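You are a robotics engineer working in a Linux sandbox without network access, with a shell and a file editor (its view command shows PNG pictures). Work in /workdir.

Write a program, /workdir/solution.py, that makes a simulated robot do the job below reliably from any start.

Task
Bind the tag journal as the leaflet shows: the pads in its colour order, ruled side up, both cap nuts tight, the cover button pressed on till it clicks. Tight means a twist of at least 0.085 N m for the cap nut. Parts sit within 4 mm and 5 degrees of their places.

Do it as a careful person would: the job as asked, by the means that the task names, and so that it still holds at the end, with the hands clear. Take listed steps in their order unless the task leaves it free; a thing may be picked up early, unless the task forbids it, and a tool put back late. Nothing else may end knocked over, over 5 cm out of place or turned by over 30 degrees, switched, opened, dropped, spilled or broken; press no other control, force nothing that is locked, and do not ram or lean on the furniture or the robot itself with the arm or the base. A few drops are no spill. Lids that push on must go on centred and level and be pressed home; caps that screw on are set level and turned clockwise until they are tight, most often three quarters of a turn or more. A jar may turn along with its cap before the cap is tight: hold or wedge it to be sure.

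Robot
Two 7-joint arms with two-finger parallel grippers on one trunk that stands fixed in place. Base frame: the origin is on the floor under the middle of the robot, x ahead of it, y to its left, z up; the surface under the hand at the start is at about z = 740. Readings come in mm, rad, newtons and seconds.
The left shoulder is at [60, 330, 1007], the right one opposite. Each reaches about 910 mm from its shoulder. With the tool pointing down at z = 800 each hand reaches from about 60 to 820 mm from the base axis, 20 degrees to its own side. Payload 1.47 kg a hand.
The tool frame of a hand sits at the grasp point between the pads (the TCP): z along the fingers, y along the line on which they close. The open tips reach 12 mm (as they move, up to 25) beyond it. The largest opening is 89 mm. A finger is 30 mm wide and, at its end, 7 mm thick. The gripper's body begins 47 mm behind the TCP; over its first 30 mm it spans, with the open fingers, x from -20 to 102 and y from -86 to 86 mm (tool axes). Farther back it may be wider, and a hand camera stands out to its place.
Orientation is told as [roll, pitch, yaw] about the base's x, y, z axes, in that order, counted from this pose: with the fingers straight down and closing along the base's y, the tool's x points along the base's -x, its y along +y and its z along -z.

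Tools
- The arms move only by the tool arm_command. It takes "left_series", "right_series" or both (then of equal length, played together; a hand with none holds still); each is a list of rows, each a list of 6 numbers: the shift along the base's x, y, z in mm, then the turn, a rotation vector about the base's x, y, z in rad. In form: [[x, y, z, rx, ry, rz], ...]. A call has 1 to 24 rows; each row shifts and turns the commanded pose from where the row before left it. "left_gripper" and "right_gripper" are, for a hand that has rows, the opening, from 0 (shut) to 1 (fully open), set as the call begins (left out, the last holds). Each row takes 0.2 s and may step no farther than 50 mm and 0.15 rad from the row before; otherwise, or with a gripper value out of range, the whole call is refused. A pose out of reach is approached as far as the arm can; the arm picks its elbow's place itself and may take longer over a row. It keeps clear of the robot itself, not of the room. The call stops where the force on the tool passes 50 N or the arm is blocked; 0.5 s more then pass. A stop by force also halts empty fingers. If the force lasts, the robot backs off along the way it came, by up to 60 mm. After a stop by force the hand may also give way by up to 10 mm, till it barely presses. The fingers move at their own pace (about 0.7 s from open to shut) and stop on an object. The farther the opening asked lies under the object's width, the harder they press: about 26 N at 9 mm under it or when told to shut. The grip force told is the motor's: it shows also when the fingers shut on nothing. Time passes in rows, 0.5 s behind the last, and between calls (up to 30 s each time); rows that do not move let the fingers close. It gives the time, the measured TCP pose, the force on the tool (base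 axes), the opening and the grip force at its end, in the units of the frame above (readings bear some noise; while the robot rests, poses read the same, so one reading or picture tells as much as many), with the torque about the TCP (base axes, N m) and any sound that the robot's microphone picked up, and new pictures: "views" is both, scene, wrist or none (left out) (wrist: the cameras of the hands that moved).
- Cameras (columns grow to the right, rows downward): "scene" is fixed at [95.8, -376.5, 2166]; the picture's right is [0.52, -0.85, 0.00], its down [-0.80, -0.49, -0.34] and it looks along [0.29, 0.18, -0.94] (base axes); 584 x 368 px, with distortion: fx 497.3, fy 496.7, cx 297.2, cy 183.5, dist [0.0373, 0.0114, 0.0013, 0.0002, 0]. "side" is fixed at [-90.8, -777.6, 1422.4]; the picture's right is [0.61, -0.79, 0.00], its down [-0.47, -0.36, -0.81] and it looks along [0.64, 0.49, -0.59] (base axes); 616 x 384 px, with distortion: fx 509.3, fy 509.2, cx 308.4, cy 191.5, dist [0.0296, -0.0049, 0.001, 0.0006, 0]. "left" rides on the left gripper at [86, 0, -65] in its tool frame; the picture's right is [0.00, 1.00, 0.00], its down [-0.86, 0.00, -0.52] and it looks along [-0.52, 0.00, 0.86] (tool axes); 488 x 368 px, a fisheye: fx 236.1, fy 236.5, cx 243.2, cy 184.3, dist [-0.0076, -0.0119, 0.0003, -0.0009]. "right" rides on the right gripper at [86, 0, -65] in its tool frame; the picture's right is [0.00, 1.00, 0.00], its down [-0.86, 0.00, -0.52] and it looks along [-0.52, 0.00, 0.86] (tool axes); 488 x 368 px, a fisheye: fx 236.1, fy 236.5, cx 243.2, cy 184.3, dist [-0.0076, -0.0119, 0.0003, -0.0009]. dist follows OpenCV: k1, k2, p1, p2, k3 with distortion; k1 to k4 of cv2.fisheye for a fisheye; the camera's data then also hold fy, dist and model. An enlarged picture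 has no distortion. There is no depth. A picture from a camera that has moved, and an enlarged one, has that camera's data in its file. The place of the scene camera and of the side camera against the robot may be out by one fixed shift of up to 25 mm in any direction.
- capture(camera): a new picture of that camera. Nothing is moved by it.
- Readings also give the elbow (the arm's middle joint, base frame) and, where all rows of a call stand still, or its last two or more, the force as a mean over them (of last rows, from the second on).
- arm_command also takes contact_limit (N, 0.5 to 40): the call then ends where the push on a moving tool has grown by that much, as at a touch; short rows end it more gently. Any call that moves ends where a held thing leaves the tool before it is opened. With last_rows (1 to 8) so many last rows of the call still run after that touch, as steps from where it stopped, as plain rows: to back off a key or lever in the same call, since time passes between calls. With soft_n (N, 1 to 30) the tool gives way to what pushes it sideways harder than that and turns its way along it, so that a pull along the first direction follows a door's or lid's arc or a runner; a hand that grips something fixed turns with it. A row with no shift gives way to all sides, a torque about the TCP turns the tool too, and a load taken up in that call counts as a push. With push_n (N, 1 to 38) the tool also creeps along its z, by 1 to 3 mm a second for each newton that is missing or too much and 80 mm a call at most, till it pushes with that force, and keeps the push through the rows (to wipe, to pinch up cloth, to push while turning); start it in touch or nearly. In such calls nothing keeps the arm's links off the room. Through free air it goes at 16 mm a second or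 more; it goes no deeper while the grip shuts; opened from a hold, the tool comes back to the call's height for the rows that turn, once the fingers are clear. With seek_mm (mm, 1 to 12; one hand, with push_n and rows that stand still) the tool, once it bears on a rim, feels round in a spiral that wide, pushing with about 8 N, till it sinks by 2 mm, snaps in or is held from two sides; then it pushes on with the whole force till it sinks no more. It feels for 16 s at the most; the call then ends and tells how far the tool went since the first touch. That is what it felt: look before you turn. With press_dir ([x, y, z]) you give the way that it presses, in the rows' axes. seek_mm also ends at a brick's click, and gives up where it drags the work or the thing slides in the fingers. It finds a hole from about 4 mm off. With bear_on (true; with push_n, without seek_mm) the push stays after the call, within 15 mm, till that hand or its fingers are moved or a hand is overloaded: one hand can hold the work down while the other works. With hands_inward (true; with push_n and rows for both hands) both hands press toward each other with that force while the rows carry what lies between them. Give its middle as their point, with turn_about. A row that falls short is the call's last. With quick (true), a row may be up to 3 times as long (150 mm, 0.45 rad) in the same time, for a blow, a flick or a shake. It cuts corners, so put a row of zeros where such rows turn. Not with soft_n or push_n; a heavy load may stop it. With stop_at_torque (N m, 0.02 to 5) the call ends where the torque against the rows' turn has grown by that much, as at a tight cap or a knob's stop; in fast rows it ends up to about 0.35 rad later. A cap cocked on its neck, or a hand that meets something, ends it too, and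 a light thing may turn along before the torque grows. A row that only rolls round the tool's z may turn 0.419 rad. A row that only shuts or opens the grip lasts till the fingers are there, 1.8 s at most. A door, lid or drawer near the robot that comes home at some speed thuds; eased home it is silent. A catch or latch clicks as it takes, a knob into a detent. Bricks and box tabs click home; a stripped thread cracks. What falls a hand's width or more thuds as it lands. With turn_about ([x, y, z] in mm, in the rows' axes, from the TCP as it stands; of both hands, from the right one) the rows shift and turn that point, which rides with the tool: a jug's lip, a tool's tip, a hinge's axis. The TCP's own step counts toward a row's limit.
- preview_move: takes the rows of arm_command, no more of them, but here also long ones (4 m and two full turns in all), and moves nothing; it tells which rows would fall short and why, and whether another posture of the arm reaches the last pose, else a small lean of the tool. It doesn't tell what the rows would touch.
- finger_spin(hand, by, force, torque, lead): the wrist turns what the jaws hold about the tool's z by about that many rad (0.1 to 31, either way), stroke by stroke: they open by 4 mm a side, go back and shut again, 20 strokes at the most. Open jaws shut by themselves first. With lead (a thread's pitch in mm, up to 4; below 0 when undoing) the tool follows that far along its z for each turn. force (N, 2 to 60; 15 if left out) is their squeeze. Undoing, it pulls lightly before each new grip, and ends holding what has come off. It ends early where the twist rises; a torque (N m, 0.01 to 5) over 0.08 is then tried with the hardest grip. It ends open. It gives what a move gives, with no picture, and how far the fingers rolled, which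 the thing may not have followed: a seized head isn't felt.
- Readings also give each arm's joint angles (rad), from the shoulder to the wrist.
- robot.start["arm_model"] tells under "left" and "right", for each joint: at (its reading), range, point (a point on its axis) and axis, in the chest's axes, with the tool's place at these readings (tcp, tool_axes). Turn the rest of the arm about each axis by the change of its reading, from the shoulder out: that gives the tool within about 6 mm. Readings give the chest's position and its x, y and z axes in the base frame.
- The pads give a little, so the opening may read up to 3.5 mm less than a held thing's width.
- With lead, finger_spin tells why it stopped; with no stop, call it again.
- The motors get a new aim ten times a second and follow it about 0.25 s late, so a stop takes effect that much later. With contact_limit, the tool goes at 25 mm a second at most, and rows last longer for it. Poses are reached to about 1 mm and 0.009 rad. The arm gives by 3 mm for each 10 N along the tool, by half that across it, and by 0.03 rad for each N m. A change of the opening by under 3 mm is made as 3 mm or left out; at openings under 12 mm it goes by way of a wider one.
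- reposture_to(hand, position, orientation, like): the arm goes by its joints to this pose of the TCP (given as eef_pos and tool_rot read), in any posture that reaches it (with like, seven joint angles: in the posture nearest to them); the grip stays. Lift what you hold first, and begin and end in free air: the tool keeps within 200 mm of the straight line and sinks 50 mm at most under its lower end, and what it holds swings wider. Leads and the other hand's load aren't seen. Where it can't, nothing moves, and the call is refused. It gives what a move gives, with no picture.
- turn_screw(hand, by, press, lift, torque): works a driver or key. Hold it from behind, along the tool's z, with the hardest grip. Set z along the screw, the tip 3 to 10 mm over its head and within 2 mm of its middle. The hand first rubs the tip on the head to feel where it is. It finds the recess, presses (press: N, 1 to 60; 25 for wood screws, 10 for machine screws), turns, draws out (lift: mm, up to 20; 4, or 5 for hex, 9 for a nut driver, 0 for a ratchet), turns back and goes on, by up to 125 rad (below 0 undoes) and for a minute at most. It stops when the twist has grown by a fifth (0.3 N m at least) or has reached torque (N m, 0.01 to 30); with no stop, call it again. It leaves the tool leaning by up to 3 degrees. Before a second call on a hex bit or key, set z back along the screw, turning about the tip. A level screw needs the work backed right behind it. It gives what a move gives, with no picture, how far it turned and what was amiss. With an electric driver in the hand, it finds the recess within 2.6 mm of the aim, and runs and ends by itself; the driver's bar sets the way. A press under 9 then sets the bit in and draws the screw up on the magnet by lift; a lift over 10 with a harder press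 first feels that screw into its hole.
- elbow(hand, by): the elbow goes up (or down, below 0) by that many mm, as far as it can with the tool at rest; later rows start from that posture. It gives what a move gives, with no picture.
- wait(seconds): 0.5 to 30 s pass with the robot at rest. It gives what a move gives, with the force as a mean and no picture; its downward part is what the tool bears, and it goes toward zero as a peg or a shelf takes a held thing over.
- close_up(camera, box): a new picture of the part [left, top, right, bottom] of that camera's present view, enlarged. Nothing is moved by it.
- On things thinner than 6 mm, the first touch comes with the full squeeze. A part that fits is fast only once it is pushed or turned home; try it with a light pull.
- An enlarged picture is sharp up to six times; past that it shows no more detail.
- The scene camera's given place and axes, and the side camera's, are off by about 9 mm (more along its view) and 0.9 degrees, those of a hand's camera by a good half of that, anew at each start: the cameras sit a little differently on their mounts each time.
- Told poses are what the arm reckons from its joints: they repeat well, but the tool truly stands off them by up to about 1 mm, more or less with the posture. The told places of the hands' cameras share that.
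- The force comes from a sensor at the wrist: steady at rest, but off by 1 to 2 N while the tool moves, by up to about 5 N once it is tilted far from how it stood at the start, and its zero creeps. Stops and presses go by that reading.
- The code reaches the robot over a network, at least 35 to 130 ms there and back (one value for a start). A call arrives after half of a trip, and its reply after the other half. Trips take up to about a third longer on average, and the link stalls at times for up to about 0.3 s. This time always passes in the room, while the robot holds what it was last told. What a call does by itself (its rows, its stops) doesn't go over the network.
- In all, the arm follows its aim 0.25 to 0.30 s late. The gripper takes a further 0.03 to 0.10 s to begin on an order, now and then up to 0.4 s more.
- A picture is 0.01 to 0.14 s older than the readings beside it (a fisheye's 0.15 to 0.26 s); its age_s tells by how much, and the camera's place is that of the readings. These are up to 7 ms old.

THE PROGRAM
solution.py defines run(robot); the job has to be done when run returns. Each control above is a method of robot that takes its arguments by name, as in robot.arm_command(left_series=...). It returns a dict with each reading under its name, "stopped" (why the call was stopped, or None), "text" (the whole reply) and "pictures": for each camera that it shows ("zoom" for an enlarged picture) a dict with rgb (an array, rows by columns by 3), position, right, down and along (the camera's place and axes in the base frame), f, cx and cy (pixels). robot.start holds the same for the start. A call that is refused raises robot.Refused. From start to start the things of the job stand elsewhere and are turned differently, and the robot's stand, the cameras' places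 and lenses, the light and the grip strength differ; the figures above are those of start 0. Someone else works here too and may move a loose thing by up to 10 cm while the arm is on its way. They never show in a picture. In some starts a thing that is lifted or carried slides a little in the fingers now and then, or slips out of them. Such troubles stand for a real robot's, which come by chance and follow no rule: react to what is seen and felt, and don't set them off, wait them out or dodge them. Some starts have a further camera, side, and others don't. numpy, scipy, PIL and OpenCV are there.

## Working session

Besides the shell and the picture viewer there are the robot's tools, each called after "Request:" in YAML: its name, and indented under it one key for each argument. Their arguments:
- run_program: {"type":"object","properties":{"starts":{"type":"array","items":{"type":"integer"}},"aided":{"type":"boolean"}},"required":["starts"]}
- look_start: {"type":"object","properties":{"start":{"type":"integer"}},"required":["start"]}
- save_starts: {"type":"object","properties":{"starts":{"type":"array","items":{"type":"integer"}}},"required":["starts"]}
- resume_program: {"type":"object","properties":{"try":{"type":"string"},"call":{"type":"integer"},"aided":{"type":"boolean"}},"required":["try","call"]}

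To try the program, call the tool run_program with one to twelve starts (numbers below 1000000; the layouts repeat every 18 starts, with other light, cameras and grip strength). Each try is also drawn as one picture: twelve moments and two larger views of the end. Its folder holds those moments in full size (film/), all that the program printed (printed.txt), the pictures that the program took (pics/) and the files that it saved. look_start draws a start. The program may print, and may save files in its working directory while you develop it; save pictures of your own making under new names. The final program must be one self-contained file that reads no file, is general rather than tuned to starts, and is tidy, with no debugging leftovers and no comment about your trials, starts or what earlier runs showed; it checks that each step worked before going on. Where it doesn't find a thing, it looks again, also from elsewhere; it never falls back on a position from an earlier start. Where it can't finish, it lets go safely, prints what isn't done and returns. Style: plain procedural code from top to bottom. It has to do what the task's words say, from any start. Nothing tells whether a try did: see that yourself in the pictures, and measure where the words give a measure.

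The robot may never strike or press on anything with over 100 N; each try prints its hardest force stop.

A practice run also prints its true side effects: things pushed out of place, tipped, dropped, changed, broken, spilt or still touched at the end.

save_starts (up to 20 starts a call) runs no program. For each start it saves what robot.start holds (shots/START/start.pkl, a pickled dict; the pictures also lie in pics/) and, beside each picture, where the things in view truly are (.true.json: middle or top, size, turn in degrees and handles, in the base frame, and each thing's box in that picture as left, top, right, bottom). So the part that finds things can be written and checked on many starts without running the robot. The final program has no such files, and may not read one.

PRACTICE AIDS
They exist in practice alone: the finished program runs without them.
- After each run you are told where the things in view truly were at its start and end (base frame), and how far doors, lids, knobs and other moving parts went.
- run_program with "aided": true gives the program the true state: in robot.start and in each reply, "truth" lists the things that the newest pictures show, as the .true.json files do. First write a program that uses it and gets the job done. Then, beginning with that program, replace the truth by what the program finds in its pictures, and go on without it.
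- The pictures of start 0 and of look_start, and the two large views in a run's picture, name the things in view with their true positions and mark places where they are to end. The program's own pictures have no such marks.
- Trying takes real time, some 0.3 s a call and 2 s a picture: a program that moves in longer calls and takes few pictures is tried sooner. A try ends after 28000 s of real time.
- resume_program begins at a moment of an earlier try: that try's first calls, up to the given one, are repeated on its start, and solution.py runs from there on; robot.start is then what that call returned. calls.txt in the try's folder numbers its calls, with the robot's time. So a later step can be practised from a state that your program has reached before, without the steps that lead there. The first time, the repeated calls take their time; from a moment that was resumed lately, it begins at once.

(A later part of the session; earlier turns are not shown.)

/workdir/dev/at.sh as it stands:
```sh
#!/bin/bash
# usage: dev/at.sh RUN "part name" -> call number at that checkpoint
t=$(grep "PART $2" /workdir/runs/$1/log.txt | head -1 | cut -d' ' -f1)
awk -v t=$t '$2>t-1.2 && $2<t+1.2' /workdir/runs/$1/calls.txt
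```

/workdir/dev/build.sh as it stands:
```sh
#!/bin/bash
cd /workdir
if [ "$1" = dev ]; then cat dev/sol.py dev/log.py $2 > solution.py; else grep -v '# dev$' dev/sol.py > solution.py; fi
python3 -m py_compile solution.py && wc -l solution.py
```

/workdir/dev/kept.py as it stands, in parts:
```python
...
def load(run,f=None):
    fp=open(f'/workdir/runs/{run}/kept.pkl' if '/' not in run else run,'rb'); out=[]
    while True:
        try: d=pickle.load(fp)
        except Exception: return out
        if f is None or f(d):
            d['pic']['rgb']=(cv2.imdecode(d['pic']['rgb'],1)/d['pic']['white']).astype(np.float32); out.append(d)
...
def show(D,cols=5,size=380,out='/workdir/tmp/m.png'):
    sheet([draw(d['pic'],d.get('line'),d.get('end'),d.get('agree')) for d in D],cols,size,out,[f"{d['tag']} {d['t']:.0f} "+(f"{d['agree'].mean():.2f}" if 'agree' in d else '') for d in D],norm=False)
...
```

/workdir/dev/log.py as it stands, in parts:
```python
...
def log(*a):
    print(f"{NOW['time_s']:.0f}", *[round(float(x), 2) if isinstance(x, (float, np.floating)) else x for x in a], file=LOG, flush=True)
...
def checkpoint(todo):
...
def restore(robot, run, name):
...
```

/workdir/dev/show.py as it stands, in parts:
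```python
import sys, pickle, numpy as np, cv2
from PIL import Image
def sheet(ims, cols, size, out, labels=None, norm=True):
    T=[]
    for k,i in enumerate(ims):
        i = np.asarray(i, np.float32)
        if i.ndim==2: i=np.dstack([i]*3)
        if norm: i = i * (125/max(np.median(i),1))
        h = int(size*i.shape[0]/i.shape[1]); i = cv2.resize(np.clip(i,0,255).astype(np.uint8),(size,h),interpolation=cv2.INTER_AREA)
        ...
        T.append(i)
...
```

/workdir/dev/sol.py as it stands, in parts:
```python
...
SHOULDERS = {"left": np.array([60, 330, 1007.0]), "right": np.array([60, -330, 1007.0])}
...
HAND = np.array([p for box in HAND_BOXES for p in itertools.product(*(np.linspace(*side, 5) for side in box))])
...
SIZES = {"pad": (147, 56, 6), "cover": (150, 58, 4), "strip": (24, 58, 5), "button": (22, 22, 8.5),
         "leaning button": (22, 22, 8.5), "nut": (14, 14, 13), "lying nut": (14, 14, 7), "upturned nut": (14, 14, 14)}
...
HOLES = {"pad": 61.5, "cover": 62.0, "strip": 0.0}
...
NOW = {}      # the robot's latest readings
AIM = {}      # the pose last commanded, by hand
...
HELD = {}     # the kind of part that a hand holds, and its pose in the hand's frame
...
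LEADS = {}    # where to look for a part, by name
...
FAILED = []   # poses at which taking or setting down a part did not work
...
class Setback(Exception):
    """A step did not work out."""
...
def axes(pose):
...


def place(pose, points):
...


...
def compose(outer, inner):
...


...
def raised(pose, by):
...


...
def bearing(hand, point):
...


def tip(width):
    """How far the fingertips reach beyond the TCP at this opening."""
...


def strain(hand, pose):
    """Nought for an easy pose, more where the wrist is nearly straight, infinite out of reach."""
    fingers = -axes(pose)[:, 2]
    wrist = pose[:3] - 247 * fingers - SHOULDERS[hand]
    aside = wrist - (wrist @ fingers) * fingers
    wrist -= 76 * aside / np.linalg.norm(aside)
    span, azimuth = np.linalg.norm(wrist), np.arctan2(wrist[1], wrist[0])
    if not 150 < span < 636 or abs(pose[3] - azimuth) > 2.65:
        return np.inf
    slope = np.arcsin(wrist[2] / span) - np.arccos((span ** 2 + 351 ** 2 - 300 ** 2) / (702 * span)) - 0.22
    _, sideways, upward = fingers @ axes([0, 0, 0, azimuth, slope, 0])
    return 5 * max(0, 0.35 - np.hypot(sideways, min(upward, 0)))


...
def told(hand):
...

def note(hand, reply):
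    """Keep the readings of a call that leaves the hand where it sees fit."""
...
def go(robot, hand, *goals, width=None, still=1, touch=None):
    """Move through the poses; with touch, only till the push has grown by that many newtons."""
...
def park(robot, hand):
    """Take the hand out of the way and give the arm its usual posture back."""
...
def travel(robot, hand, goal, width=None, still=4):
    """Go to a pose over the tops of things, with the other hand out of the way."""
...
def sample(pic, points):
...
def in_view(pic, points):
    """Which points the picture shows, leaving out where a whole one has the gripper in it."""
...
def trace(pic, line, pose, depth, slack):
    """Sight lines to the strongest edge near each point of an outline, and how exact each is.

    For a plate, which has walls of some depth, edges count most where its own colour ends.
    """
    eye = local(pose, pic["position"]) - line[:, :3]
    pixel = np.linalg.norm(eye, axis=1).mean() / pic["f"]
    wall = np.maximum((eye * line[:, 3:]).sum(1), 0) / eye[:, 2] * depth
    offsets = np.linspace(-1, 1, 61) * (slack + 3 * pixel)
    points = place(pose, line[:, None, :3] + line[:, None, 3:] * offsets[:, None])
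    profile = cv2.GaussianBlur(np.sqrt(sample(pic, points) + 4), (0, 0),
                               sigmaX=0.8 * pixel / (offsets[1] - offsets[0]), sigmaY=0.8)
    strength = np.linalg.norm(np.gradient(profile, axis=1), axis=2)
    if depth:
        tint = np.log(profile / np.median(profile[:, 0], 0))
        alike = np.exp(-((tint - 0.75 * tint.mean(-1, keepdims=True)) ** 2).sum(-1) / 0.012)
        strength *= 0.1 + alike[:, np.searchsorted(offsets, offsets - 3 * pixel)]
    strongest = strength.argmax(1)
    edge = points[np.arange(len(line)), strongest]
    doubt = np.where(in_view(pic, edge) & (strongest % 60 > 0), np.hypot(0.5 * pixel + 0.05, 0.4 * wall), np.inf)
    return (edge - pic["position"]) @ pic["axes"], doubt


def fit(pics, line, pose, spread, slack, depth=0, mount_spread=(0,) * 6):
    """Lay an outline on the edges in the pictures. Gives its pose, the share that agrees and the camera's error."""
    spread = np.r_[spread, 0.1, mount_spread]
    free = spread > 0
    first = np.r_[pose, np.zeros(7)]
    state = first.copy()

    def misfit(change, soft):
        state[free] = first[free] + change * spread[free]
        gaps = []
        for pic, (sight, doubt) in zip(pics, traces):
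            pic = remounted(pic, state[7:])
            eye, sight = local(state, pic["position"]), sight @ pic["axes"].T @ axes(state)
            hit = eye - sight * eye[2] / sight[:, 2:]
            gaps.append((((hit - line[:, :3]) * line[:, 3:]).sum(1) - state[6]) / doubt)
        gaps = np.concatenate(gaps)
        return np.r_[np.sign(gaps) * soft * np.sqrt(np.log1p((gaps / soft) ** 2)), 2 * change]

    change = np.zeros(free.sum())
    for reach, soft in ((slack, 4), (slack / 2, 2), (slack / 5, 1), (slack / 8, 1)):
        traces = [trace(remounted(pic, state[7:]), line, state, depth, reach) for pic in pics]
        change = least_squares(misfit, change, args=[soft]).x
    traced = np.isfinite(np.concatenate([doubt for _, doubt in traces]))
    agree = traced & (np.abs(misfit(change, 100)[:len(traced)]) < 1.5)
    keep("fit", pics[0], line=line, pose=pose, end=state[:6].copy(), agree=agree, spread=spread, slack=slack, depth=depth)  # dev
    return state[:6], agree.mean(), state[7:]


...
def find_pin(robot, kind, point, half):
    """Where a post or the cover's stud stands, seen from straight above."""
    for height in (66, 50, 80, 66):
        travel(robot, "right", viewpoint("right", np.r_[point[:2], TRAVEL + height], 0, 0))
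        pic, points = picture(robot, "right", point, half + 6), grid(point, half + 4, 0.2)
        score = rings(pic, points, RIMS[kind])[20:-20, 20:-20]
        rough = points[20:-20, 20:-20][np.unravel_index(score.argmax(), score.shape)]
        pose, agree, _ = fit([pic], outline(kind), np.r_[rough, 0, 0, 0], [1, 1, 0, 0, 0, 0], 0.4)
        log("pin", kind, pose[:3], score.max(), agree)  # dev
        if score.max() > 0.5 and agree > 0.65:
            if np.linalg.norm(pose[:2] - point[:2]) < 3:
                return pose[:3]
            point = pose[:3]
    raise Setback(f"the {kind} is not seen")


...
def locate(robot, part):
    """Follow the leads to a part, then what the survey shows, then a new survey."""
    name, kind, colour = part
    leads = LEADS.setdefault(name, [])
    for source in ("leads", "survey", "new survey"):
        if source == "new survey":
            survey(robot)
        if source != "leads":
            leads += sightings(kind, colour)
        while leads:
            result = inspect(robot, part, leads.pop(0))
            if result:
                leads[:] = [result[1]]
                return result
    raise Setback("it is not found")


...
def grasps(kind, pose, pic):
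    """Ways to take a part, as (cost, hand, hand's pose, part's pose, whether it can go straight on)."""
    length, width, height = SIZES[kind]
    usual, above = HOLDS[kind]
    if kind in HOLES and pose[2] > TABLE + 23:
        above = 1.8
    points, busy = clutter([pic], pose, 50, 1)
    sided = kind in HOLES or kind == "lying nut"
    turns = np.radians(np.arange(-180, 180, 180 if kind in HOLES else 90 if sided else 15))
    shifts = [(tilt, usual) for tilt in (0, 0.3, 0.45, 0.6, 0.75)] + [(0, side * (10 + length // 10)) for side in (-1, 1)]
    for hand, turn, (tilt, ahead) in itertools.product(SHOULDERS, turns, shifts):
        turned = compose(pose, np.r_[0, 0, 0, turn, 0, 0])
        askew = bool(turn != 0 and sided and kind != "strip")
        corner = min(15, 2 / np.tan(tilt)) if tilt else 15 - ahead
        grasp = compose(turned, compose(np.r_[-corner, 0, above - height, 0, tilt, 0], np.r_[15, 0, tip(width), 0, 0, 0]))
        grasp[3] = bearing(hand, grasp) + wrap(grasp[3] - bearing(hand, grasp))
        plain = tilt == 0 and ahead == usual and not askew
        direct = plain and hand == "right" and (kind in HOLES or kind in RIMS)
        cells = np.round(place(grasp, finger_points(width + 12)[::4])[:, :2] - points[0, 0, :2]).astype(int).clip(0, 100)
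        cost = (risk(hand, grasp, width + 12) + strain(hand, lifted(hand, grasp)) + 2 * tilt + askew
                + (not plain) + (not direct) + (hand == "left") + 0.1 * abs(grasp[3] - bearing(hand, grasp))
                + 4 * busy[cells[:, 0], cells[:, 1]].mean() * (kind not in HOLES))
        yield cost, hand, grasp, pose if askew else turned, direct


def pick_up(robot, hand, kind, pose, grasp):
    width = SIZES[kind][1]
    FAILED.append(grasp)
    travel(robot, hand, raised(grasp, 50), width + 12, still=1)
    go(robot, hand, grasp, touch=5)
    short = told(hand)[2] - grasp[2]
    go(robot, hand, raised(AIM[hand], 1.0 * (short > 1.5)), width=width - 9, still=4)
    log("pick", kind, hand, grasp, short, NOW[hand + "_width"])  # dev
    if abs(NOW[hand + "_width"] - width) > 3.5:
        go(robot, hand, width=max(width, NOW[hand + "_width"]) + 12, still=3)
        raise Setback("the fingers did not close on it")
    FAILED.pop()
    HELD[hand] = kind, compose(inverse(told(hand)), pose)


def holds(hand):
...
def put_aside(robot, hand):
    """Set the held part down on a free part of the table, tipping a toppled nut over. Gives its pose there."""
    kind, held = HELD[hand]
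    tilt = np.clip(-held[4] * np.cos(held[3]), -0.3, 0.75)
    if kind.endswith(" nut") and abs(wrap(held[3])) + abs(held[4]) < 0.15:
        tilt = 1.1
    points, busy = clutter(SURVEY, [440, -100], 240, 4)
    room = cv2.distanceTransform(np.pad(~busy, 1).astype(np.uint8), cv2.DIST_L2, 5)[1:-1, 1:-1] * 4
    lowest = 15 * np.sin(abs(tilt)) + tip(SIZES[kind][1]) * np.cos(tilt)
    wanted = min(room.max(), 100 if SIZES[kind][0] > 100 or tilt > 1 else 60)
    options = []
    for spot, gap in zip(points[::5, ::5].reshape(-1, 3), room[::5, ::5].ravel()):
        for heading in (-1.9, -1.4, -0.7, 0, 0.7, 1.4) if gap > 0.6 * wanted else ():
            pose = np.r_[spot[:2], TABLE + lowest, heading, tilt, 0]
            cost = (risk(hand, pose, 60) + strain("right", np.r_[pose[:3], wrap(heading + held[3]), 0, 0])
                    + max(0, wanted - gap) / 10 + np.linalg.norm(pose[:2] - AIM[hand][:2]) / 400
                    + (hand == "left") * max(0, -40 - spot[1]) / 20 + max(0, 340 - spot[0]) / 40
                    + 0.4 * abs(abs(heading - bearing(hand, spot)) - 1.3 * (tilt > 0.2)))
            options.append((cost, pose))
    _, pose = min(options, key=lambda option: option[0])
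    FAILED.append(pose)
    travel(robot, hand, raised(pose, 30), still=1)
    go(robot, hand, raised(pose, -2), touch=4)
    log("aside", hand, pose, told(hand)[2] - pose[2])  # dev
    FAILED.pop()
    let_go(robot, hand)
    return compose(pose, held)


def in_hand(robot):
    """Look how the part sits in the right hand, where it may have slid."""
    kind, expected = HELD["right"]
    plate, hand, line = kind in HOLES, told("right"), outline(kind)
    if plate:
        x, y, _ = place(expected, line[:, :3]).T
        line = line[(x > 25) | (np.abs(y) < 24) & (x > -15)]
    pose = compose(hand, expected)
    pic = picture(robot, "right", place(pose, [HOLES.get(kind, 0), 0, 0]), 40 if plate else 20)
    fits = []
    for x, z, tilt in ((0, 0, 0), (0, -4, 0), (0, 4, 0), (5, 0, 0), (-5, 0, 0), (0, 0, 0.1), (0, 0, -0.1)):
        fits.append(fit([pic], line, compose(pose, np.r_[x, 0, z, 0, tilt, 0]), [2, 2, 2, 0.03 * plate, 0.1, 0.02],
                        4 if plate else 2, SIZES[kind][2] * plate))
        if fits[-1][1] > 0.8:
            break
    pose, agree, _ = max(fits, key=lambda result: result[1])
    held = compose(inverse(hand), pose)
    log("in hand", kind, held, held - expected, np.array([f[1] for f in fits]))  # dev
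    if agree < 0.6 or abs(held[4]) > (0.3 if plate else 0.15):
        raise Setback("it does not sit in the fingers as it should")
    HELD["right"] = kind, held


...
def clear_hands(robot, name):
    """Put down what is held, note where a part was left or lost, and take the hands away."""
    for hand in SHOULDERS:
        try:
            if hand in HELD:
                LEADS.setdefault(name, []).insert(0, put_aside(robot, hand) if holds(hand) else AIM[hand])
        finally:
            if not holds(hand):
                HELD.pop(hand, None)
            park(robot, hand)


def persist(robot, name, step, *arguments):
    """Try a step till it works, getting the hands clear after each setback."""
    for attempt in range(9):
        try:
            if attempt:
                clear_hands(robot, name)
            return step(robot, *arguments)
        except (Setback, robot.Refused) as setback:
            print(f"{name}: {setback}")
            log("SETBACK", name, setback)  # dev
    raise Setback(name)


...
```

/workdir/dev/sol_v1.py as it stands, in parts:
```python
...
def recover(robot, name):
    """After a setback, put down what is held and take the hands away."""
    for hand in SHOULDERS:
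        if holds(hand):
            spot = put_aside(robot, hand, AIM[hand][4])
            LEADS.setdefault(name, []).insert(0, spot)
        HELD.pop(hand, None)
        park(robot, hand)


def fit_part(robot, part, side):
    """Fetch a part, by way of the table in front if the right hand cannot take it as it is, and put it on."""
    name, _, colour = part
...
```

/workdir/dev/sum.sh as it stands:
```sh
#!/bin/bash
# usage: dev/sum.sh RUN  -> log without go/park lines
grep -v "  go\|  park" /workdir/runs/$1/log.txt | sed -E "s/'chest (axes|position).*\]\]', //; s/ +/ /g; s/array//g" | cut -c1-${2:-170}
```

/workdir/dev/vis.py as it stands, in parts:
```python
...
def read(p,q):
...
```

```bash
cd /workdir; python3 - <<'E'
import sys; sys.path.insert(0,'dev')
from kept import *
D=load('020_start0',lambda d:d['tag']=='fit' and d['depth']>0 and round(d['t']) in (207,326,661))
D+=load('020_start6',lambda d:d['tag']=='fit' and d['depth']>0 and round(d['t']) in (488,))
for d in D: print(round(d['t']),d['agree'].mean().round(2),d['end']-d['pose'])
E=[];
for d in D:
    if not E or abs(E[-1]['t']-d['t'])>.01: E.append(d)
show(E,4,390)
E
```

```text
207 0.79 [ 0.36  0.29 -0.05  0.02  0.01 -0.  ]
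207 0.81 [ 0.38  0.3   3.58  0.01  0.01 -0.  ]
326 0.77 [ 0.37 -0.06  0.25  0.   -0.01  0.  ]
326 0.78 [ 0.39 -0.11  3.85  0.    0.    0.  ]
326 0.77 [ 0.36 -0.03 -3.38  0.   -0.01  0.  ]
326 0.77 [-4.61  0.02  0.22  0.   -0.01  0.  ]
326 0.88 [-1.34  0.04  0.48 -0.   -0.01 -0.  ]
661 0.76 [-0.67  0.33  2.63  0.02  0.09 -0.  ]
661 0.67 [ 0.27 -0.03  0.76 -0.01  0.05 -0.03]
661 0.72 [-0.67  0.37 -5.66  0.02  0.11 -0.  ]
661 0.66 [ 0.26 -0.06  1.06 -0.01  0.04 -0.03]
661 0.77 [-0.66  0.32 10.58  0.02  0.07 -0.  ]
661 0.63 [ 0.37 -0.06  0.41 -0.01  0.02 -0.03]
661 0.72 [ -0.44   0.27 -14.5    0.01  -0.16  -0.02]
661 0.65 [ 0.15 -0.26  1.06 -0.01  0.15  0.03]
488 0.87 [ 0.56 -0.93 -4.18 -0.    0.01 -0.01]
488 0.78 [-0.02  0.15 -0.73  0.    0.05 -0.01]
488 0.88 [  0.56  -0.95 -12.15  -0.     0.01  -0.01]
488 0.79 [-0.02  0.17 -0.75  0.    0.05 -0.02]
488 0.86 [ 0.54 -0.94  3.8  -0.    0.02 -0.01]
488 0.79 [-0.    0.16 -0.71  0.    0.04 -0.02]
488 0.62 [ 1.96  1.4  -2.04 -0.01 -0.02  0.1 ]
488 0.69 [ -1.51   1.06 -17.65   0.     0.18  -0.07]
```

View /workdir/tmp/m.png

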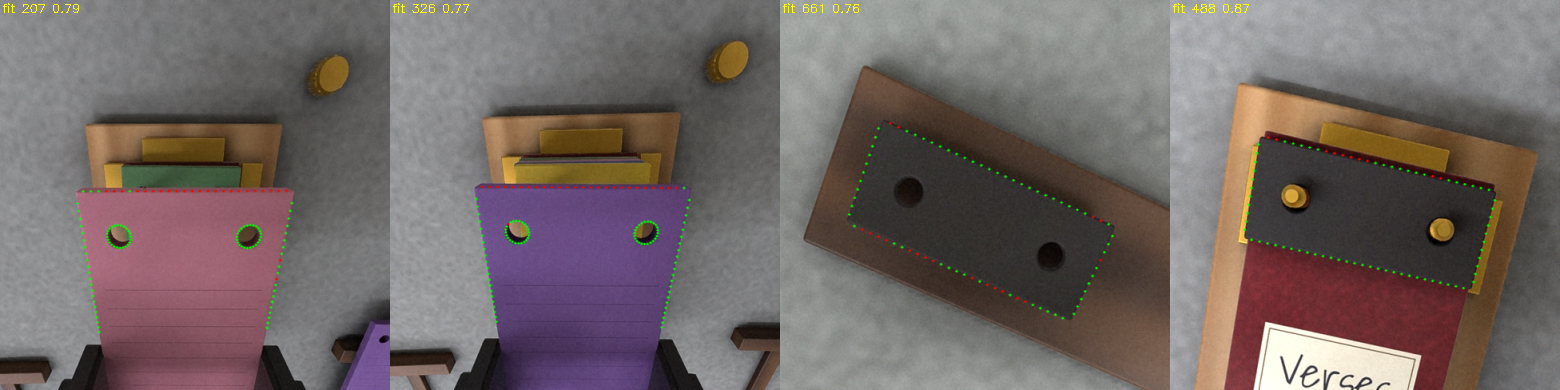

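```bash
cd /workdir; python3 - <<'E'
import re
s=open('dev/sol.py').read()
old=s[s.index("    offsets = np.linspace(-1, 1, 61) * (slack + 3 * pixel)"):s.index("def fit(")]
new='''    offsets, step = np.linspace(-slack - 3 * pixel, slack + 3 * pixel, 61, retstep=True)
    points = place(pose, line[:, None, :3] + line[:, None, 3:] * offsets[:, None])
    profile = cv2.GaussianBlur(np.sqrt(sample(pic, points) + 4), (0, 0), sigmaX=0.8 * pixel / step, sigmaY=0.8)
    inner, outer = (profile[:, np.clip(np.arange(61) + round(side * 3 * pixel / step), 0, 60)] for side in (-1, 1))
    strength = np.linalg.norm(np.gradient(profile, axis=1), axis=2)
    if depth:
        tint = np.log(inner / np.median(profile[:, 0], 0))
        strength *= 0.1 + np.exp(-((tint - 0.75 * tint.mean(-1, keepdims=True)) ** 2).sum(-1) / 0.012)
    strongest = np.arange(len(line)), strength.argmax(1)
    seen = in_view(pic, points[strongest]) & (strongest[1] % 60 > 0)
    if depth:
        seen &= np.linalg.norm(outer - inner, axis=2)[strongest] > 0.3
    doubt = np.where(seen, np.hypot(0.5 * pixel + 0.05, 0.4 * wall), np.inf)
    return (points[strongest] - pic["position"]) @ pic["axes"], doubt


'''
s=s.replace(old,new)
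open('dev/sol.py','w').write(s)
E
cat > tmp/t6.py <<'E'
import sys; sys.path.insert(0,'dev')
from kept import *
for run in sys.argv[1:]:
    D=load(run,lambda d:d['tag']=='fit' and len(d['line'])==60 and abs(d['line'][0,0]-2.62)<.01)
    A=np.array([d['end'][:2] for d in D]); out=[A]; ag=[[d['agree'].mean() for d in D]]
    for sl,dep in ((1.2,0.01),(1.2,0),(0.8,0.01)):
        R=[fit([d['pic']],d['line'],d['pose'],[1,1,0,0,0,0],sl,dep) for d in D]
        out.append(np.array([r[0][:2] for r in R])); ag.append([r[1] for r in R])
    side=A[:,1]>np.median(A[:2,1])
    s=run+' n%d'%len(D)
    for B,g in zip(out,ag):
        e=np.concatenate([np.linalg.norm(B[side==k]-np.median(B[side==k],0),axis=1) for k in (0,1)])
        s+=f" | rms {np.sqrt((e**2).mean()):.2f} max {e.max():.2f} ag {min(g):.2f}"
    print(s)
E
python3 tmp/t6.py 020_start0 020_start1 020_start4 020_start6 020_start5 019_start14 019_start7 018_start3 018_start12
```

```text
020_start0 n40 | rms 0.42 max 0.87 ag 0.70 | rms 0.33 max 0.99 ag 0.88 | rms 0.33 max 1.00 ag 0.87 | rms 0.45 max 0.87 ag 0.67
020_start1 n22 | rms 0.36 max 0.58 ag 0.92 | rms 0.36 max 0.58 ag 0.92 | rms 0.36 max 0.58 ag 0.92 | rms 0.36 max 0.58 ag 0.92
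020_start4 n24 | rms 0.29 max 0.59 ag 0.90 | rms 0.29 max 0.59 ag 0.90 | rms 0.29 max 0.59 ag 0.90 | rms 0.29 max 0.59 ag 0.90
020_start6 n24 | rms 0.39 max 0.86 ag 0.92 | rms 0.39 max 0.87 ag 0.95 | rms 0.39 max 0.86 ag 0.92 | rms 0.39 max 0.87 ag 0.93
020_start5 n25 | rms 9.99 max 35.34 ag 0.83 | rms 9.99 max 35.34 ag 0.83 | rms 9.99 max 35.34 ag 0.82 | rms 9.99 max 35.34 ag 0.83
019_start14 n32 | rms 0.37 max 0.84 ag 0.77 | rms 0.36 max 0.83 ag 0.92 | rms 0.36 max 0.84 ag 0.93 | rms 0.36 max 0.83 ag 0.92
019_start7 n42 | rms 0.43 max 1.03 ag 0.70 | rms 0.38 max 0.83 ag 0.87 | rms 0.38 max 0.84 ag 0.87 | rms 0.44 max 1.11 ag 0.63
018_start3 n27 | rms 1.36 max 5.08 ag 0.60 | rms 1.35 max 5.05 ag 0.53 | rms 1.36 max 5.08 ag 0.47 | rms 1.36 max 5.11 ag 0.53
018_start12 n24 | rms 0.39 max 0.71 ag 0.90 | rms 0.39 max 0.71 ag 0.80 | rms 0.39 max 0.71 ag 0.83 | rms 0.39 max 0.71 ag 0.80
```

```bash
cd /workdir; cat > tmp/t6.py <<'E'
import sys; sys.path.insert(0,'dev')
from kept import *
for run in sys.argv[1:]:
    D=load(run,lambda d:d['tag']=='fit' and len(d['line'])==60 and abs(d['line'][0,0]-2.62)<.01)
    A=np.array([d['end'][:2] for d in D])
    R=[fit([d['pic']],d['line'],d['pose'],[1,1,0,0,0,0],1.2,0) for d in D]
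    B=np.array([r[0][:2] for r in R]); side=A[:,1]>A[:2,1].mean()
    print(run)
    for k in (0,1):
        m=np.median(B[side==k],0)
        for j in (0,1): print(' ',k,'xy'[j],' '.join(f"{v:5.2f}" for v in (B[side==k]-m)[:,j]))
E
python3 tmp/t6.py 020_start0 020_start1 020_start6 019_start7; grep -h " lower " runs/020*/log.txt runs/019*/log.txt | awk '{printf "%d ", $3} END{print ""}'
```

```text
020_start0
  0 x -0.58 -0.66 -0.27 -0.03 -0.05  0.08  0.06  0.02  0.15 -0.13  0.20 -0.06  0.08  0.04 -0.02  0.17  0.09  0.24 -0.23 -0.25
  0 y -0.37 -0.75 -0.23  0.02 -0.05 -0.04  0.08  0.09  0.21  0.11 -0.00  0.01 -0.04  0.12 -0.08  0.08  0.03  0.00 -0.08 -0.15
  1 x -0.56 -0.61 -0.16 -0.11 -0.01  0.07  0.09 -0.10  0.63  0.07  0.06 -0.04  0.10  0.16  0.12  0.16 -0.13 -0.05  0.01 -0.03
  1 y -0.59 -0.52  0.01 -0.08 -0.06  0.17 -0.01 -0.03  0.53  0.23  0.02  0.12  0.17  0.02 -0.05  0.07  0.00 -0.01 -0.02 -0.00
020_start1
  0 x  0.00 -0.22  0.43  0.32  0.42 -0.35 -0.14 -0.16  0.01 -0.07  0.42
  0 y  0.33  0.29  0.35 -0.05  0.05 -0.16  0.07 -0.14 -0.13 -0.26  0.00
  1 x  0.00 -0.18  0.32  0.58  0.35 -0.12 -0.19  0.05 -0.15 -0.12  0.00
  1 y  0.48  0.38  0.31  0.04  0.11 -0.29  0.00 -0.09 -0.51 -0.05 -0.12
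020_start6
  0 x -0.60 -0.57 -0.01  0.05  0.01  0.09 -0.07  0.10 -0.15  0.12 -0.05  0.06
  0 y -0.44 -0.26 -0.35 -0.39  0.28  0.11  0.02  0.30  0.16  0.42 -0.02 -0.16
  1 x -0.65 -0.74 -0.03 -0.11 -0.26 -0.08  0.03  0.15  0.23  0.14  0.07  0.19
  1 y -0.25 -0.45 -0.42 -0.36  0.08  0.14  0.15 -0.04  0.12 -0.18  0.19  0.04
019_start7
  0 x -0.39 -0.65 -0.10  0.02  0.09  0.01  0.05  0.04  0.09  0.00  0.08  0.07 -0.06  0.23 -0.17 -0.79 -0.55 -0.44 -0.02 -0.04  0.15
  0 y -0.39 -0.40  0.00  0.01  0.15 -0.20  0.19  0.16  0.20 -0.02 -0.05  0.13 -0.13 -0.15 -0.28 -0.15  0.36  0.05  0.26 -0.29  0.17
  1 x -0.49 -0.61 -0.24  0.05  0.15  0.15 -0.05  0.23  0.10 -0.00  0.00  0.09  0.04  0.09 -0.06 -0.68 -0.72 -0.43 -0.01  0.08  0.07
  1 y -0.55 -0.58 -0.26  0.06  0.18  0.04  0.12  0.08 -0.07 -0.07 -0.14  0.06 -0.19  0.07 -0.11  0.18  0.18  0.00  0.28 -0.33 -0.39
0 0 0 0 0 27 28 28 28 28 27 27 28 28 21 0 0 -1 0 0 0 2 0 0 0 0 -1 0 -1 -1 -1 0 0 -3 0 0 0 0 0 -1 0 0 -1 10 -1 0 0 0 1 1 45 1 1 1 1 1 0 0 0 0 2 0 -1 0 19 -1 -1 -1 0 0 -1 0 52 0 1 0 0 0 0 -1 15 15 15 -1 10 10 0 2 0 0 0 -2 0 0 -2 -1 0 0 -1 13 -1 13 -1 15 15 16 -1 0 0 0 0 57 58 0 0 -1 0 -1 -1 -1 -1 14 15 15 15 15 14 15 15 15 14 14 15 -2 15 15 16 -2 14 14 13 -2 14 15 14 -1 11 -1 0 0 0 0 0 0 0 32 0 29 27 0 0 -1 15 15 15 0 14 15 14 0 11 0 0 0 3 
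```

```bash
cd /workdir; for r in 019_start3 019_start7 019_start12 019_start14; do echo $r; dev/sum.sh $r 130 | grep " lower \| in hand \|SETBACK\| grasp " | awk '/ grasp /{n=$3" "$4} / in hand /{h=$0} / lower /{ if ($3>8) print n, "|", h, "| lower", $3}' | cut -c1-190 | head -14; done
```

```text
019_start3
pad 1 | 136 in hand pad [ -9.96 -1.35 -16.34 0.01 0.01 -0.01] [-6.16 -2.05 -0.21 0.01 0.01 -0.01] [0.79 0.78 0.77 0.7 0.83] | lower 57.87
pad 1 | 148 in hand pad [ -9.98 -1.53 -15.93 0.01 0.01 -0. ] [-0.02 -0.18 0.4 -0. -0. 0.01] [0.8] | lower 58.07
cover 0.31 | 459 in hand cover [ -4.17 -1.31 -19.46 6.29 -0. 0. ] [-0.44 -0.98 -0.02 0.01 -0. 0. ] [0.87] | lower 14.79
cover 0.31 | 472 in hand cover [ -4.86 -1.19 -19.47 6.29 0. -0.01] [-0.69 0.12 -0.01 0. 0.01 -0.01] [0.81] | lower 15.34
cover 0.31 | 484 in hand cover [ -4.27 -0.88 -19.25 6.29 0.01 -0.01] [ 0.59 0.32 0.22 -0. 0. 0. ] [0.85] | lower 15.29
cover 0.16 | 565 in hand cover [ -4.31 -1.14 -19.07 0.01 -0. 0. ] [-0.08 -1.87 0.45 0. -0. 0. ] [0.76 0.78 0.79 0.68 0.76 0.79 0.81] | lower 15.06
cover 0.16 | 576 in hand cover [ -4.14 -1.15 -18.95 0.01 0.01 -0. ] [ 0.16 -0.02 0.12 -0. 0.01 -0. ] [0.83] | lower 15.38
cover 0.16 | 586 in hand cover [ -3.92 -1.04 -19.35 0.01 0.01 -0.01] [ 0.22 0.12 -0.4 0. 0.01 -0.01] [0.78 0.78 0.76 0.65 0.7 0.76 0.78] | lower 14.92
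cover 0.16 | 662 in hand cover [ -4.17 -1. -19.06 0. -0. -0.01] [-0.2 -1.72 0.12 0. -0. -0. ] [0.83] | lower 15.0
cover 0.16 | 674 in hand cover [ -4.36 -1.13 -19.59 0. 0.03 -0. ] [-0.19 -0.13 -0.54 -0. 0.03 0. ] [0.79 0.8 0.78 0.64 0.8 0.8 0.79] | lower 15.29
cover 0.16 | 684 in hand cover [ -4.15 -1.04 -19.08 0. 0.03 -0.01] [ 0.2 0.09 0.52 0. 0. -0.01] [0.85] | lower 15.2
cover 0.16 | 762 in hand cover [ -3.41 -0.92 -19.43 0. 0. -0.01] [-0.07 -2.09 0.66 0. -0. -0. ] [0.78 0.78 0.78 0.65 0.79 0.77 0.77] | lower 14.77
cover 0.16 | 775 in hand cover [ -3.29 -0.95 -19.72 0. 0.02 -0.01] [ 0.12 -0.03 -0.29 0. 0.02 0. ] [0.78 0.8 0.79 0.66 0.8 0.79 0.79] | lower 14.77
cover 0.16 | 787 in hand cover [ -3.56 -0.88 -19.04 0. 0.04 -0. ] [-0.27 0.07 0.68 -0. 0.02 0. ] [0.84] | lower 15.56
019_start7
pad 5 | 292 in hand pad [ -4.01 0.46 -17.36 0. 0.01 -0. ] [-0.15 0.06 -1.61 -0. 0.01 -0. ] [0.81] | lower 32.52
pad 6 | 348 in hand pad [ 2.25 0.86 -15.95 0. 0. -0.01] [ 5.73 0.87 -0.16 0.01 0.01 -0.01] [0.77 0.8 0.75 0.81] | lower 29.34
pad 6 | 357 in hand pad [ -4.06 0.58 -16.39 -0. 0.03 -0.01] [-6.31 -0.28 -0.44 -0. 0.03 0.01] [0.69 0.73 0.67 0.7 0.83] | lower 27.15
cover 0.26 | 475 in hand cover [ -5. 0.4 -19.85 6.28 0.03 0.01] [-0.63 0.78 -0.65 -0. 0.03 0. ] [0.82] | lower 15.22
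cover 0.26 | 487 in hand cover [ -5. 0.37 -19.97 6.28 0.05 0. ] [-0. -0.03 -0.12 0. 0.03 -0.01] [0.88] | lower 15.31
cover 0.26 | 500 in hand cover [ -5.32 0.59 -19.76 6.28 0.08 -0.01] [-0.31 0.22 0.21 -0. 0.02 -0.01] [0.83] | lower 15.63
cover 0.24 | 655 in hand cover [ -3.09 0.58 -20.3 6.28 0.01 -0.01] [ 0.67 0.82 -1.91 -0. 0.01 -0.01] [0.8 0.83] | lower 14.22
cover 0.24 | 667 in hand cover [ -3.27 0.5 -19.67 6.28 0.02 -0.01] [-0.18 -0.08 0.63 -0. 0.02 -0. ] [0.8] | lower 15.41
cover 0.24 | 680 in hand cover [ -3.25 0.69 -19.43 6.28 0.05 -0.02] [ 0.01 0.19 0.24 0. 0.03 -0.01] [0.8] | lower 14.84
strip 0.01 | 790 in hand strip [ 3.25 0.94 -17.13 0.03 0.02 0.02] [-0.36 1.03 0.28 0.03 0.02 0.02] [0.9] | lower 11.39
019_start12
pad 2 | 167 in hand pad [ -7.04 0.21 -16.19 -0.01 0.01 0. ] [-3.95 -0.43 0.12 -0.01 0.01 0.01] [0.77 0.79 0.78 0.8 0.87] | lower 52.37
cover 0.34 | 420 in hand cover [ -3.89 0.59 -19.72 -0. -0. -0.01] [ 0.45 0.47 0.05 0. -0. -0.02] [0.82] | lower 15.23
cover 0.34 | 431 in hand cover [ -4.03 0.63 -19.33 -0. 0.01 -0.01] [-0.14 0.04 0.39 -0. 0.01 0.01] [0.84] | lower 15.8
cover 0.34 | 443 in hand cover [ -3.6 0.25 -19.44 -0. 0.03 -0.01] [ 0.43 -0.38 -0.11 0. 0.01 -0. ] [0.8] | lower 15.43
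strip 0.04 | 556 in hand strip [ 4.58 0.66 -17.61 0.03 -0.01 0.03] [ 0.3 0.53 0.03 0.03 -0.01 0.03] [0.95] | lower 10.35
strip 0.04 | 566 in hand strip [ 3.14 0.27 -17.43 0.03 0.08 0.03] [-1.44 -0.38 0.18 -0. 0.09 0. ] [0.86] | lower 10.28
019_start14
cover 0.05 | 506 in hand cover [ -4.62 0.53 -19.49 -0. -0. -0. ] [ 0.27 0.34 0.19 0. -0. 0. ] [0.83] | lower 13.69
cover 0.05 | 559 in hand cover [ -3.97 0.39 -19.56 -0. -0.01 0. ] [ 0.26 1.11 0.04 -0. -0. 0. ] [0.83] | lower 13.87
cover 0.26 | 623 in hand cover [ -4.47 0.52 -19.73 6.28 0.01 0. ] [-1.7 0.88 0.06 0. 0. -0. ] [0.79 0.82] | lower 15.42
cover 0.26 | 636 in hand cover [ -4.06 0.69 -19.17 6.28 0. -0.01] [ 0.4 0.17 0.56 0. -0. -0.01] [0.82] | lower 15.95
cover 0.26 | 649 in hand cover [ -4.26 0.94 -19.03 6.28 0.03 -0.02] [-0.2 0.25 0.15 -0. 0.03 -0.01] [0.82] | lower 16.24
```

```bash
cd /workdir; dev/sum.sh 020_start5 150 | sed -n '/PART first/,$p' | grep -v "blob\|stance" | head -40; dev/at.sh 020_start5 "first"; dev/at.sh 020_start5 "second"; dev/at.sh 020_start2 "pad 2"; ls dev; python3 - <<'E'
import sys; sys.path.insert(0,'dev')
from kept import *
for hand in SHOULDERS:
  for tilt in (0.6,0.75,0.9,1.0,1.1,1.2):
    p=np.r_[865,-4,740,0,0,0.]; p[3]=bearing(hand,p)
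    corner=min(15,2/np.tan(tilt))
    g=compose(p,compose(np.r_[-corner,0,4,0,tilt,0],np.r_[15,0,tip(14),0,0,0]))
    fingers=-axes(g)[:,2]; w=g[:3]-247*fingers-SHOULDERS[hand]; a=w-(w@fingers)*fingers; w-=76*a/np.linalg.norm(a)
    print(hand,tilt,g,np.linalg.norm(w).round(),place(g,HAND)[:,2].min().round())
E
```

```text
484 PART first cap nut
487 pin post [ 678.4 -232.62 813. ] 0.96 1.0
492 inspect first cap nut [803.59 -52.41 748. ] [([804.59, -50.41, 748. , 0. ])]
495 measure nut [804.69 -50.56 754.82 0. 0. 0. ] [0.67 0.66 0.68 0.66]
495 grasp first cap nut 2.91 right [803.12 -50.98 775.1 0.26 0.45 0. ] False
503 pick nut right [803.12 -50.98 775.1 0.26 0.45 0. ] -1.1 5.3
504 SETBACK first cap nut the fingers did not close on it
515 inspect first cap nut [804.69 -50.56 748. ] [([866.69, -3.56, 748. , 0. ])]
519 inspect first cap nut [866.69 -3.56 748. ] [([865.69, -3.56, 748. , 0. ])]
522 measure nut [865.09 -4.18 755.23 0. 0. 0. ] [0.61 0.62 0.62 0.62]
522 grasp first cap nut inf left [865.09 -4.18 771.5 -3.14 -0. 0. ] False
522 SETBACK first cap nut it is out of reach
535 inspect first cap nut [865.09 -4.18 748. ] [([865.09, -4.18, 748. , 0. ])]
538 measure nut [865.19 -4.18 755.63 0. 0. 0. ] [1.]
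538 grasp first cap nut inf left [865.19 -4.18 771.89 -3.14 -0. 0. ] False
538 SETBACK first cap nut it is out of reach
550 inspect first cap nut [865.19 -4.18 748. ] [([865.19, -4.18, 748. , 0. ])]
554 measure nut [865.27 -4.02 755.8 0. 0. 0. ] [0.97]
554 grasp first cap nut inf left [865.27 -4.02 772.07 -3.14 -0. 0. ] False
554 SETBACK first cap nut it is out of reach
566 inspect first cap nut [865.27 -4.02 748. ] [([865.27, -4.02, 748. , 0. ])]
569 measure nut [865.36 -4.23 754.85 0. 0. 0. ] [0.98]
569 grasp first cap nut inf left [865.36 -4.23 771.12 -3.14 -0. 0. ] False
569 SETBACK first cap nut it is out of reach
582 inspect first cap nut [865.36 -4.23 748. ] [([865.36, -3.23, 748. , 0. ])]
585 measure nut [865.18 -4.08 755.66 0. 0. 0. ] [0.78 0.77 0.77 0.78]
585 grasp first cap nut inf left [865.18 -4.08 771.93 -3.14 -0. 0. ] False
585 SETBACK first cap nut it is out of reach
598 inspect first cap nut [865.18 -4.08 748. ] [([865.18, -4.08, 748. , 0. ])]
601 measure nut [865.38 -3.84 755.99 0. 0. 0. ] [0.63 0.63 0.63 0.63]
601 grasp first cap nut inf left [865.38 -3.84 772.26 -3.14 -0. 0. ] False
601 SETBACK first cap nut it is out of reach
613 inspect first cap nut [865.38 -3.84 748. ] [([865.38, -3.84, 748. , 0. ])]
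617 measure nut [865.19 -3.95 755.99 0. 0. 0. ] [0.98]
617 grasp first cap nut inf left [865.19 -3.95 772.26 -3.14 -0. 0. ] False
617 SETBACK first cap nut it is out of reach
629 inspect first cap nut [865.19 -3.95 748. ] [([865.19, -3.95, 748. , 0. ])]
632 measure nut [865.15 -4.21 755.71 0. 0. 0. ] [0.97]
632 grasp first cap nut inf left [865.15 -4.21 771.98 -3.14 -0. 0. ] False
632 SETBACK first cap nut it is out of reach
309 483.8 s arm_command
310 483.9 s close_up
1 0.8 s arm_command
80 146.5 s arm_command
81 146.5 s capture
82 146.6 s close_up
a1.py
a2.py
at.sh
base.py
build.sh
data.py
e1.py
e10.py
e2.py
e3.py
e4.py
e5.py
e6.py
e7.py
e8.py
e9.py
kept.py
log.py
mont.py
show.py
sol.py
sol_v1.py
sol_v2.py
sum.sh
t1.py
t10.py
t11.py
t12.py
t13.py
t14.py
t15.py
t16.py
t2.py
t3.py
t4.py
t5.py
t6.py
t7.py
t8.py
t9.py
util.py
vis.py
left 0.6 [860.56  -2.16 773.32  -0.39   0.6    0.  ] 669.0 801.0
left 0.75 [857.25  -0.78 772.71  -0.39   0.75  -0.  ] 648.0 793.0
left 0.9 [853.86   0.62 771.46  -0.39   0.9    0.  ] 635.0 785.0
left 1.0 [851.66   1.53 770.27  -0.39   1.     0.  ] 631.0 776.0
left 1.1 [849.55   2.41 768.83  -0.39   1.1   -0.  ] 631.0 765.0
left 1.2 [847.55   3.24 767.14  -0.39   1.2   -0.  ] 635.0 753.0
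right 0.6 [860.54  -5.81 773.32   0.38   0.6   -0.  ] 665.0 801.0
right 0.75 [857.22  -7.15 772.71   0.38   0.75   0.  ] 645.0 793.0
right 0.9 [853.83  -8.53 771.46   0.38   0.9   -0.  ] 632.0 785.0
right 1.0 [851.61  -9.42 770.27   0.38   1.     0.  ] 628.0 776.0
right 1.1 [849.49 -10.28 768.83   0.38   1.1    0.  ] 628.0 765.0
right 1.2 [847.49 -11.09 767.14   0.38   1.2   -0.  ] 632.0 753.0
```

```bash
cd /workdir; python3 - <<'E'
s=open('dev/sol.py').read()
def rep(a,b,n=1):
    global s
    assert s.count(a)==n,(a,s.count(a))
    s=s.replace(a,b)
rep("[1, 1, 0, 0, 0, 0], 0.4)","[1, 1, 0, 0, 0, 0], 1.2)")
rep("if score.max() > 0.5 and agree > 0.65:","if score.max() > 0.5 and agree > 0.7:")
rep("""        if fits[-1][1] > 0.8:
            break
    pose, agree, _ = max(fits, key=lambda result: result[1])
    held""","""        if fits[-1][1] > 0.75:
            break
    pose, agree, _ = max(fits, key=lambda result: result[1])
    held""")
rep("150 < span < 636","150 < span < 646")
rep("    return 5 * max(0, 0.35 - np.hypot(sideways, min(upward, 0)))","    return 5 * max(0, 0.35 - np.hypot(sideways, min(upward, 0))) + max(0, span - 630) / 4")
rep("for tilt in (0, 0.3, 0.45, 0.6, 0.75)]","for tilt in (0, 0.3, 0.45, 0.6, 0.75, 0.9, 1.05)]")
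rep("-0.3, 0.75)","-0.3, 1.1)")
rep('''def pick_up(robot, hand, kind, pose, grasp):
    width = SIZES[kind][1]
    FAILED.append(grasp)
    travel(robot, hand, raised(grasp, 50), width + 12, still=1)
    go(robot, hand, grasp, touch=5)
    short = told(hand)[2] - grasp[2]
''','''def slide(robot, hand, grasp, shift):
    """Draw a plate along what it lies on, with the shut fingers on its top."""
    go(robot, hand, raised(grasp, 25))
    go(robot, hand, width=0, still=4)
    go(robot, hand, grasp, touch=4)
    rows = [[0.0] * 6] * 2 + [[*(shift / 8).tolist(), 0, 0, 0]] * 8
    note(hand, robot.arm_command(**{hand + "_series": rows}, push_n=6, press_dir=[0, 0, -1]))
    log("slide", shift, told(hand), NOW["stopped"], NOW[hand + "_wrist_force"])  # dev
    go(robot, hand, raised(AIM[hand], 25))


def pick_up(robot, hand, kind, pose, grasp):
    """Take the part. Where a finger comes down on something beside a plate, make room on that side instead."""
    width = SIZES[kind][1]
    FAILED.append(grasp)
    travel(robot, hand, raised(grasp, 50), width + 12, still=1)
    torque = np.array(NOW[hand + "_wrist_torque"])
    go(robot, hand, grasp, touch=5)
    short = told(hand)[2] - grasp[2]
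    lever = (NOW[hand + "_wrist_torque"] - torque) @ axes([0, 0, 0, grasp[3], 0, 0])[:, 0]
    log("lever", 100 * lever, NOW[hand + "_wrist_force"])  # dev
    if kind in HOLES and short > 1.5 and abs(lever) > 0.05:
        slide(robot, hand, grasp, -16 * np.sign(lever) * axes([0, 0, 0, grasp[3], 0, 0])[:, 1])
        raise Setback("something lies too close beside it")
''')
rep('''        try:
            if hand in HELD:
                LEADS.setdefault(name, []).insert(0, put_aside(robot, hand) if holds(hand) else AIM[hand])
        finally:
            if not holds(hand):
                HELD.pop(hand, None)
            park(robot, hand)
''','''        try:
            if holds(hand):
                LEADS[name].insert(0, put_aside(robot, hand))
        finally:
            if hand in HELD and not holds(hand):
                LEADS[name].insert(0, AIM[hand])
                del HELD[hand]
            park(robot, hand)
''')
rep('''    """Try a step till it works, getting the hands clear after each setback."""
''','''    """Try a step till it works, getting the hands clear after each setback."""
    LEADS.setdefault(name, [])
''')
rep("leads = LEADS.setdefault(name, [])","leads = LEADS[name]")
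open('dev/sol.py','w').write(s)
E
cat > dev/x_resume.py <<'E'

def run_from(robot, run, name, only=99):
    todo = restore(robot, run, name)
    NOW.update({k: v for k, v in robot.start.items() if k != "pictures"})
    try:
        for part in todo[:only]:
            checkpoint([part])
            pin = persist(robot, part[0], find_target, part[1])
            persist(robot, part[0], fit_part, part, pin)
    except Setback as e:
        print("not done", e)
E
cat dev/x_resume.py > tmp/x.py; cat >> tmp/x.py <<'E'
def run(robot):
    run_from(robot, "020_start2", "pad 2", 1)
E
dev/build.sh dev tmp/x.py; sed -n 76,84p runs/020_start2/calls.txt
```

```text
1099 solution.py
76 140.8 s arm_command
77 141.7 s arm_command
78 143.1 s arm_command
79 144.5 s arm_command
80 146.5 s arm_command
81 146.5 s capture
82 146.6 s close_up
83 148.5 s arm_command
84 148.5 s close_up
```

Request:
resume_program:
  try: "020_start2"
  call: 82

```text
start 2: the program ran to its end; ended at 294 s after 94 calls; force stops 0; side effects: none; picture: runs/021_start2/film.png
truly, at the start (base frame, mm): paper pad middle [521.0, 2.0, 757.0], turned -83.0 degrees; paper pad middle [516.0, -517.0, 757.0], turned -75.0 degrees; paper pad middle [551.0, -172.0, 757.0], turned -80.0 degrees; paper pad middle [508.0, 89.0, 757.0], turned -83.0 degrees; paper pad middle [563.0, -687.0, 757.0], turned -75.0 degrees; paper pad middle [495.0, -432.0, 757.0], turned -73.0 degrees; paper pad middle [534.0, -85.0, 757.0], turned -83.0 degrees; cover board middle [539.0, -602.0, 758.0], turned -75.0 degrees; binding strip middle [667.0, 38.0, 756.0], turned -75.0 degrees; cap nut middle [759.0, -255.0, 747.0], turned -98.0 degrees; cap nut middle [807.0, -626.0, 747.0], turned -116.0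 degrees; cover button middle [713.0, -418.0, 746.0], turned 145.0 degrees; back board middle [615.0, -300.0, 783.0], turned -90.0 degrees; paper rest middle [526.0, -42.0, 747.0], turned -81.0 degrees; paper rest middle [525.0, -560.0, 747.0], turned -75.0 degrees; fittings board middle [676.0, 4.0, 747.0], turned -75.0 degrees
truly, at the end (base frame, mm): paper pad middle [616.0, -299.0, 759.0], turned -90.0 degrees; paper pad middle [616.0, -299.0, 765.0], turned -90.0 degrees; paper pad middle [551.0, -172.0, 757.0], turned -80.0 degrees; paper pad middle [508.0, 89.0, 757.0], turned -83.0 degrees; paper pad middle [563.0, -687.0, 757.0], turned -75.0 degrees; paper pad middle [502.0, -439.0, 757.0], turned -72.0 degrees; paper pad middle [534.0, -85.0, 757.0], turned -83.0 degrees; cover board middle [539.0, -602.0, 758.0], turned -75.0 degrees; binding strip middle [667.0, 38.0, 756.0], turned -75.0 degrees; cap nut middle [759.0, -255.0, 747.0], turned -98.0 degrees; cap nut middle [807.0, -626.0, 747.0], turned -116.0 degrees; cover button middle [713.0, -418.0, 746.0], turned 145.0 degrees; back board middle [615.0, -300.0, 783.0], turned -90.0 degrees; paper rest middle [525.0, -560.0, 747.0], turned -75.0 degrees; paper rest middle [526.0, -42.0, 747.0], turned -81.0 degrees; leaflet middle [888.0, -218.0, 873.0], turned -88.0 degrees
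pad 2: stopped in row 4 (right hand): the held thing left the tool
pad 2: the fingers did not close on it
pad 2: the fingers did not close on it
pad 2: the fingers did not close on it
pad 2: the fingers did not close on it
pad 2: something lies too close beside it
pad 2: stopped in row 6 (right hand): the held thing left the tool
```

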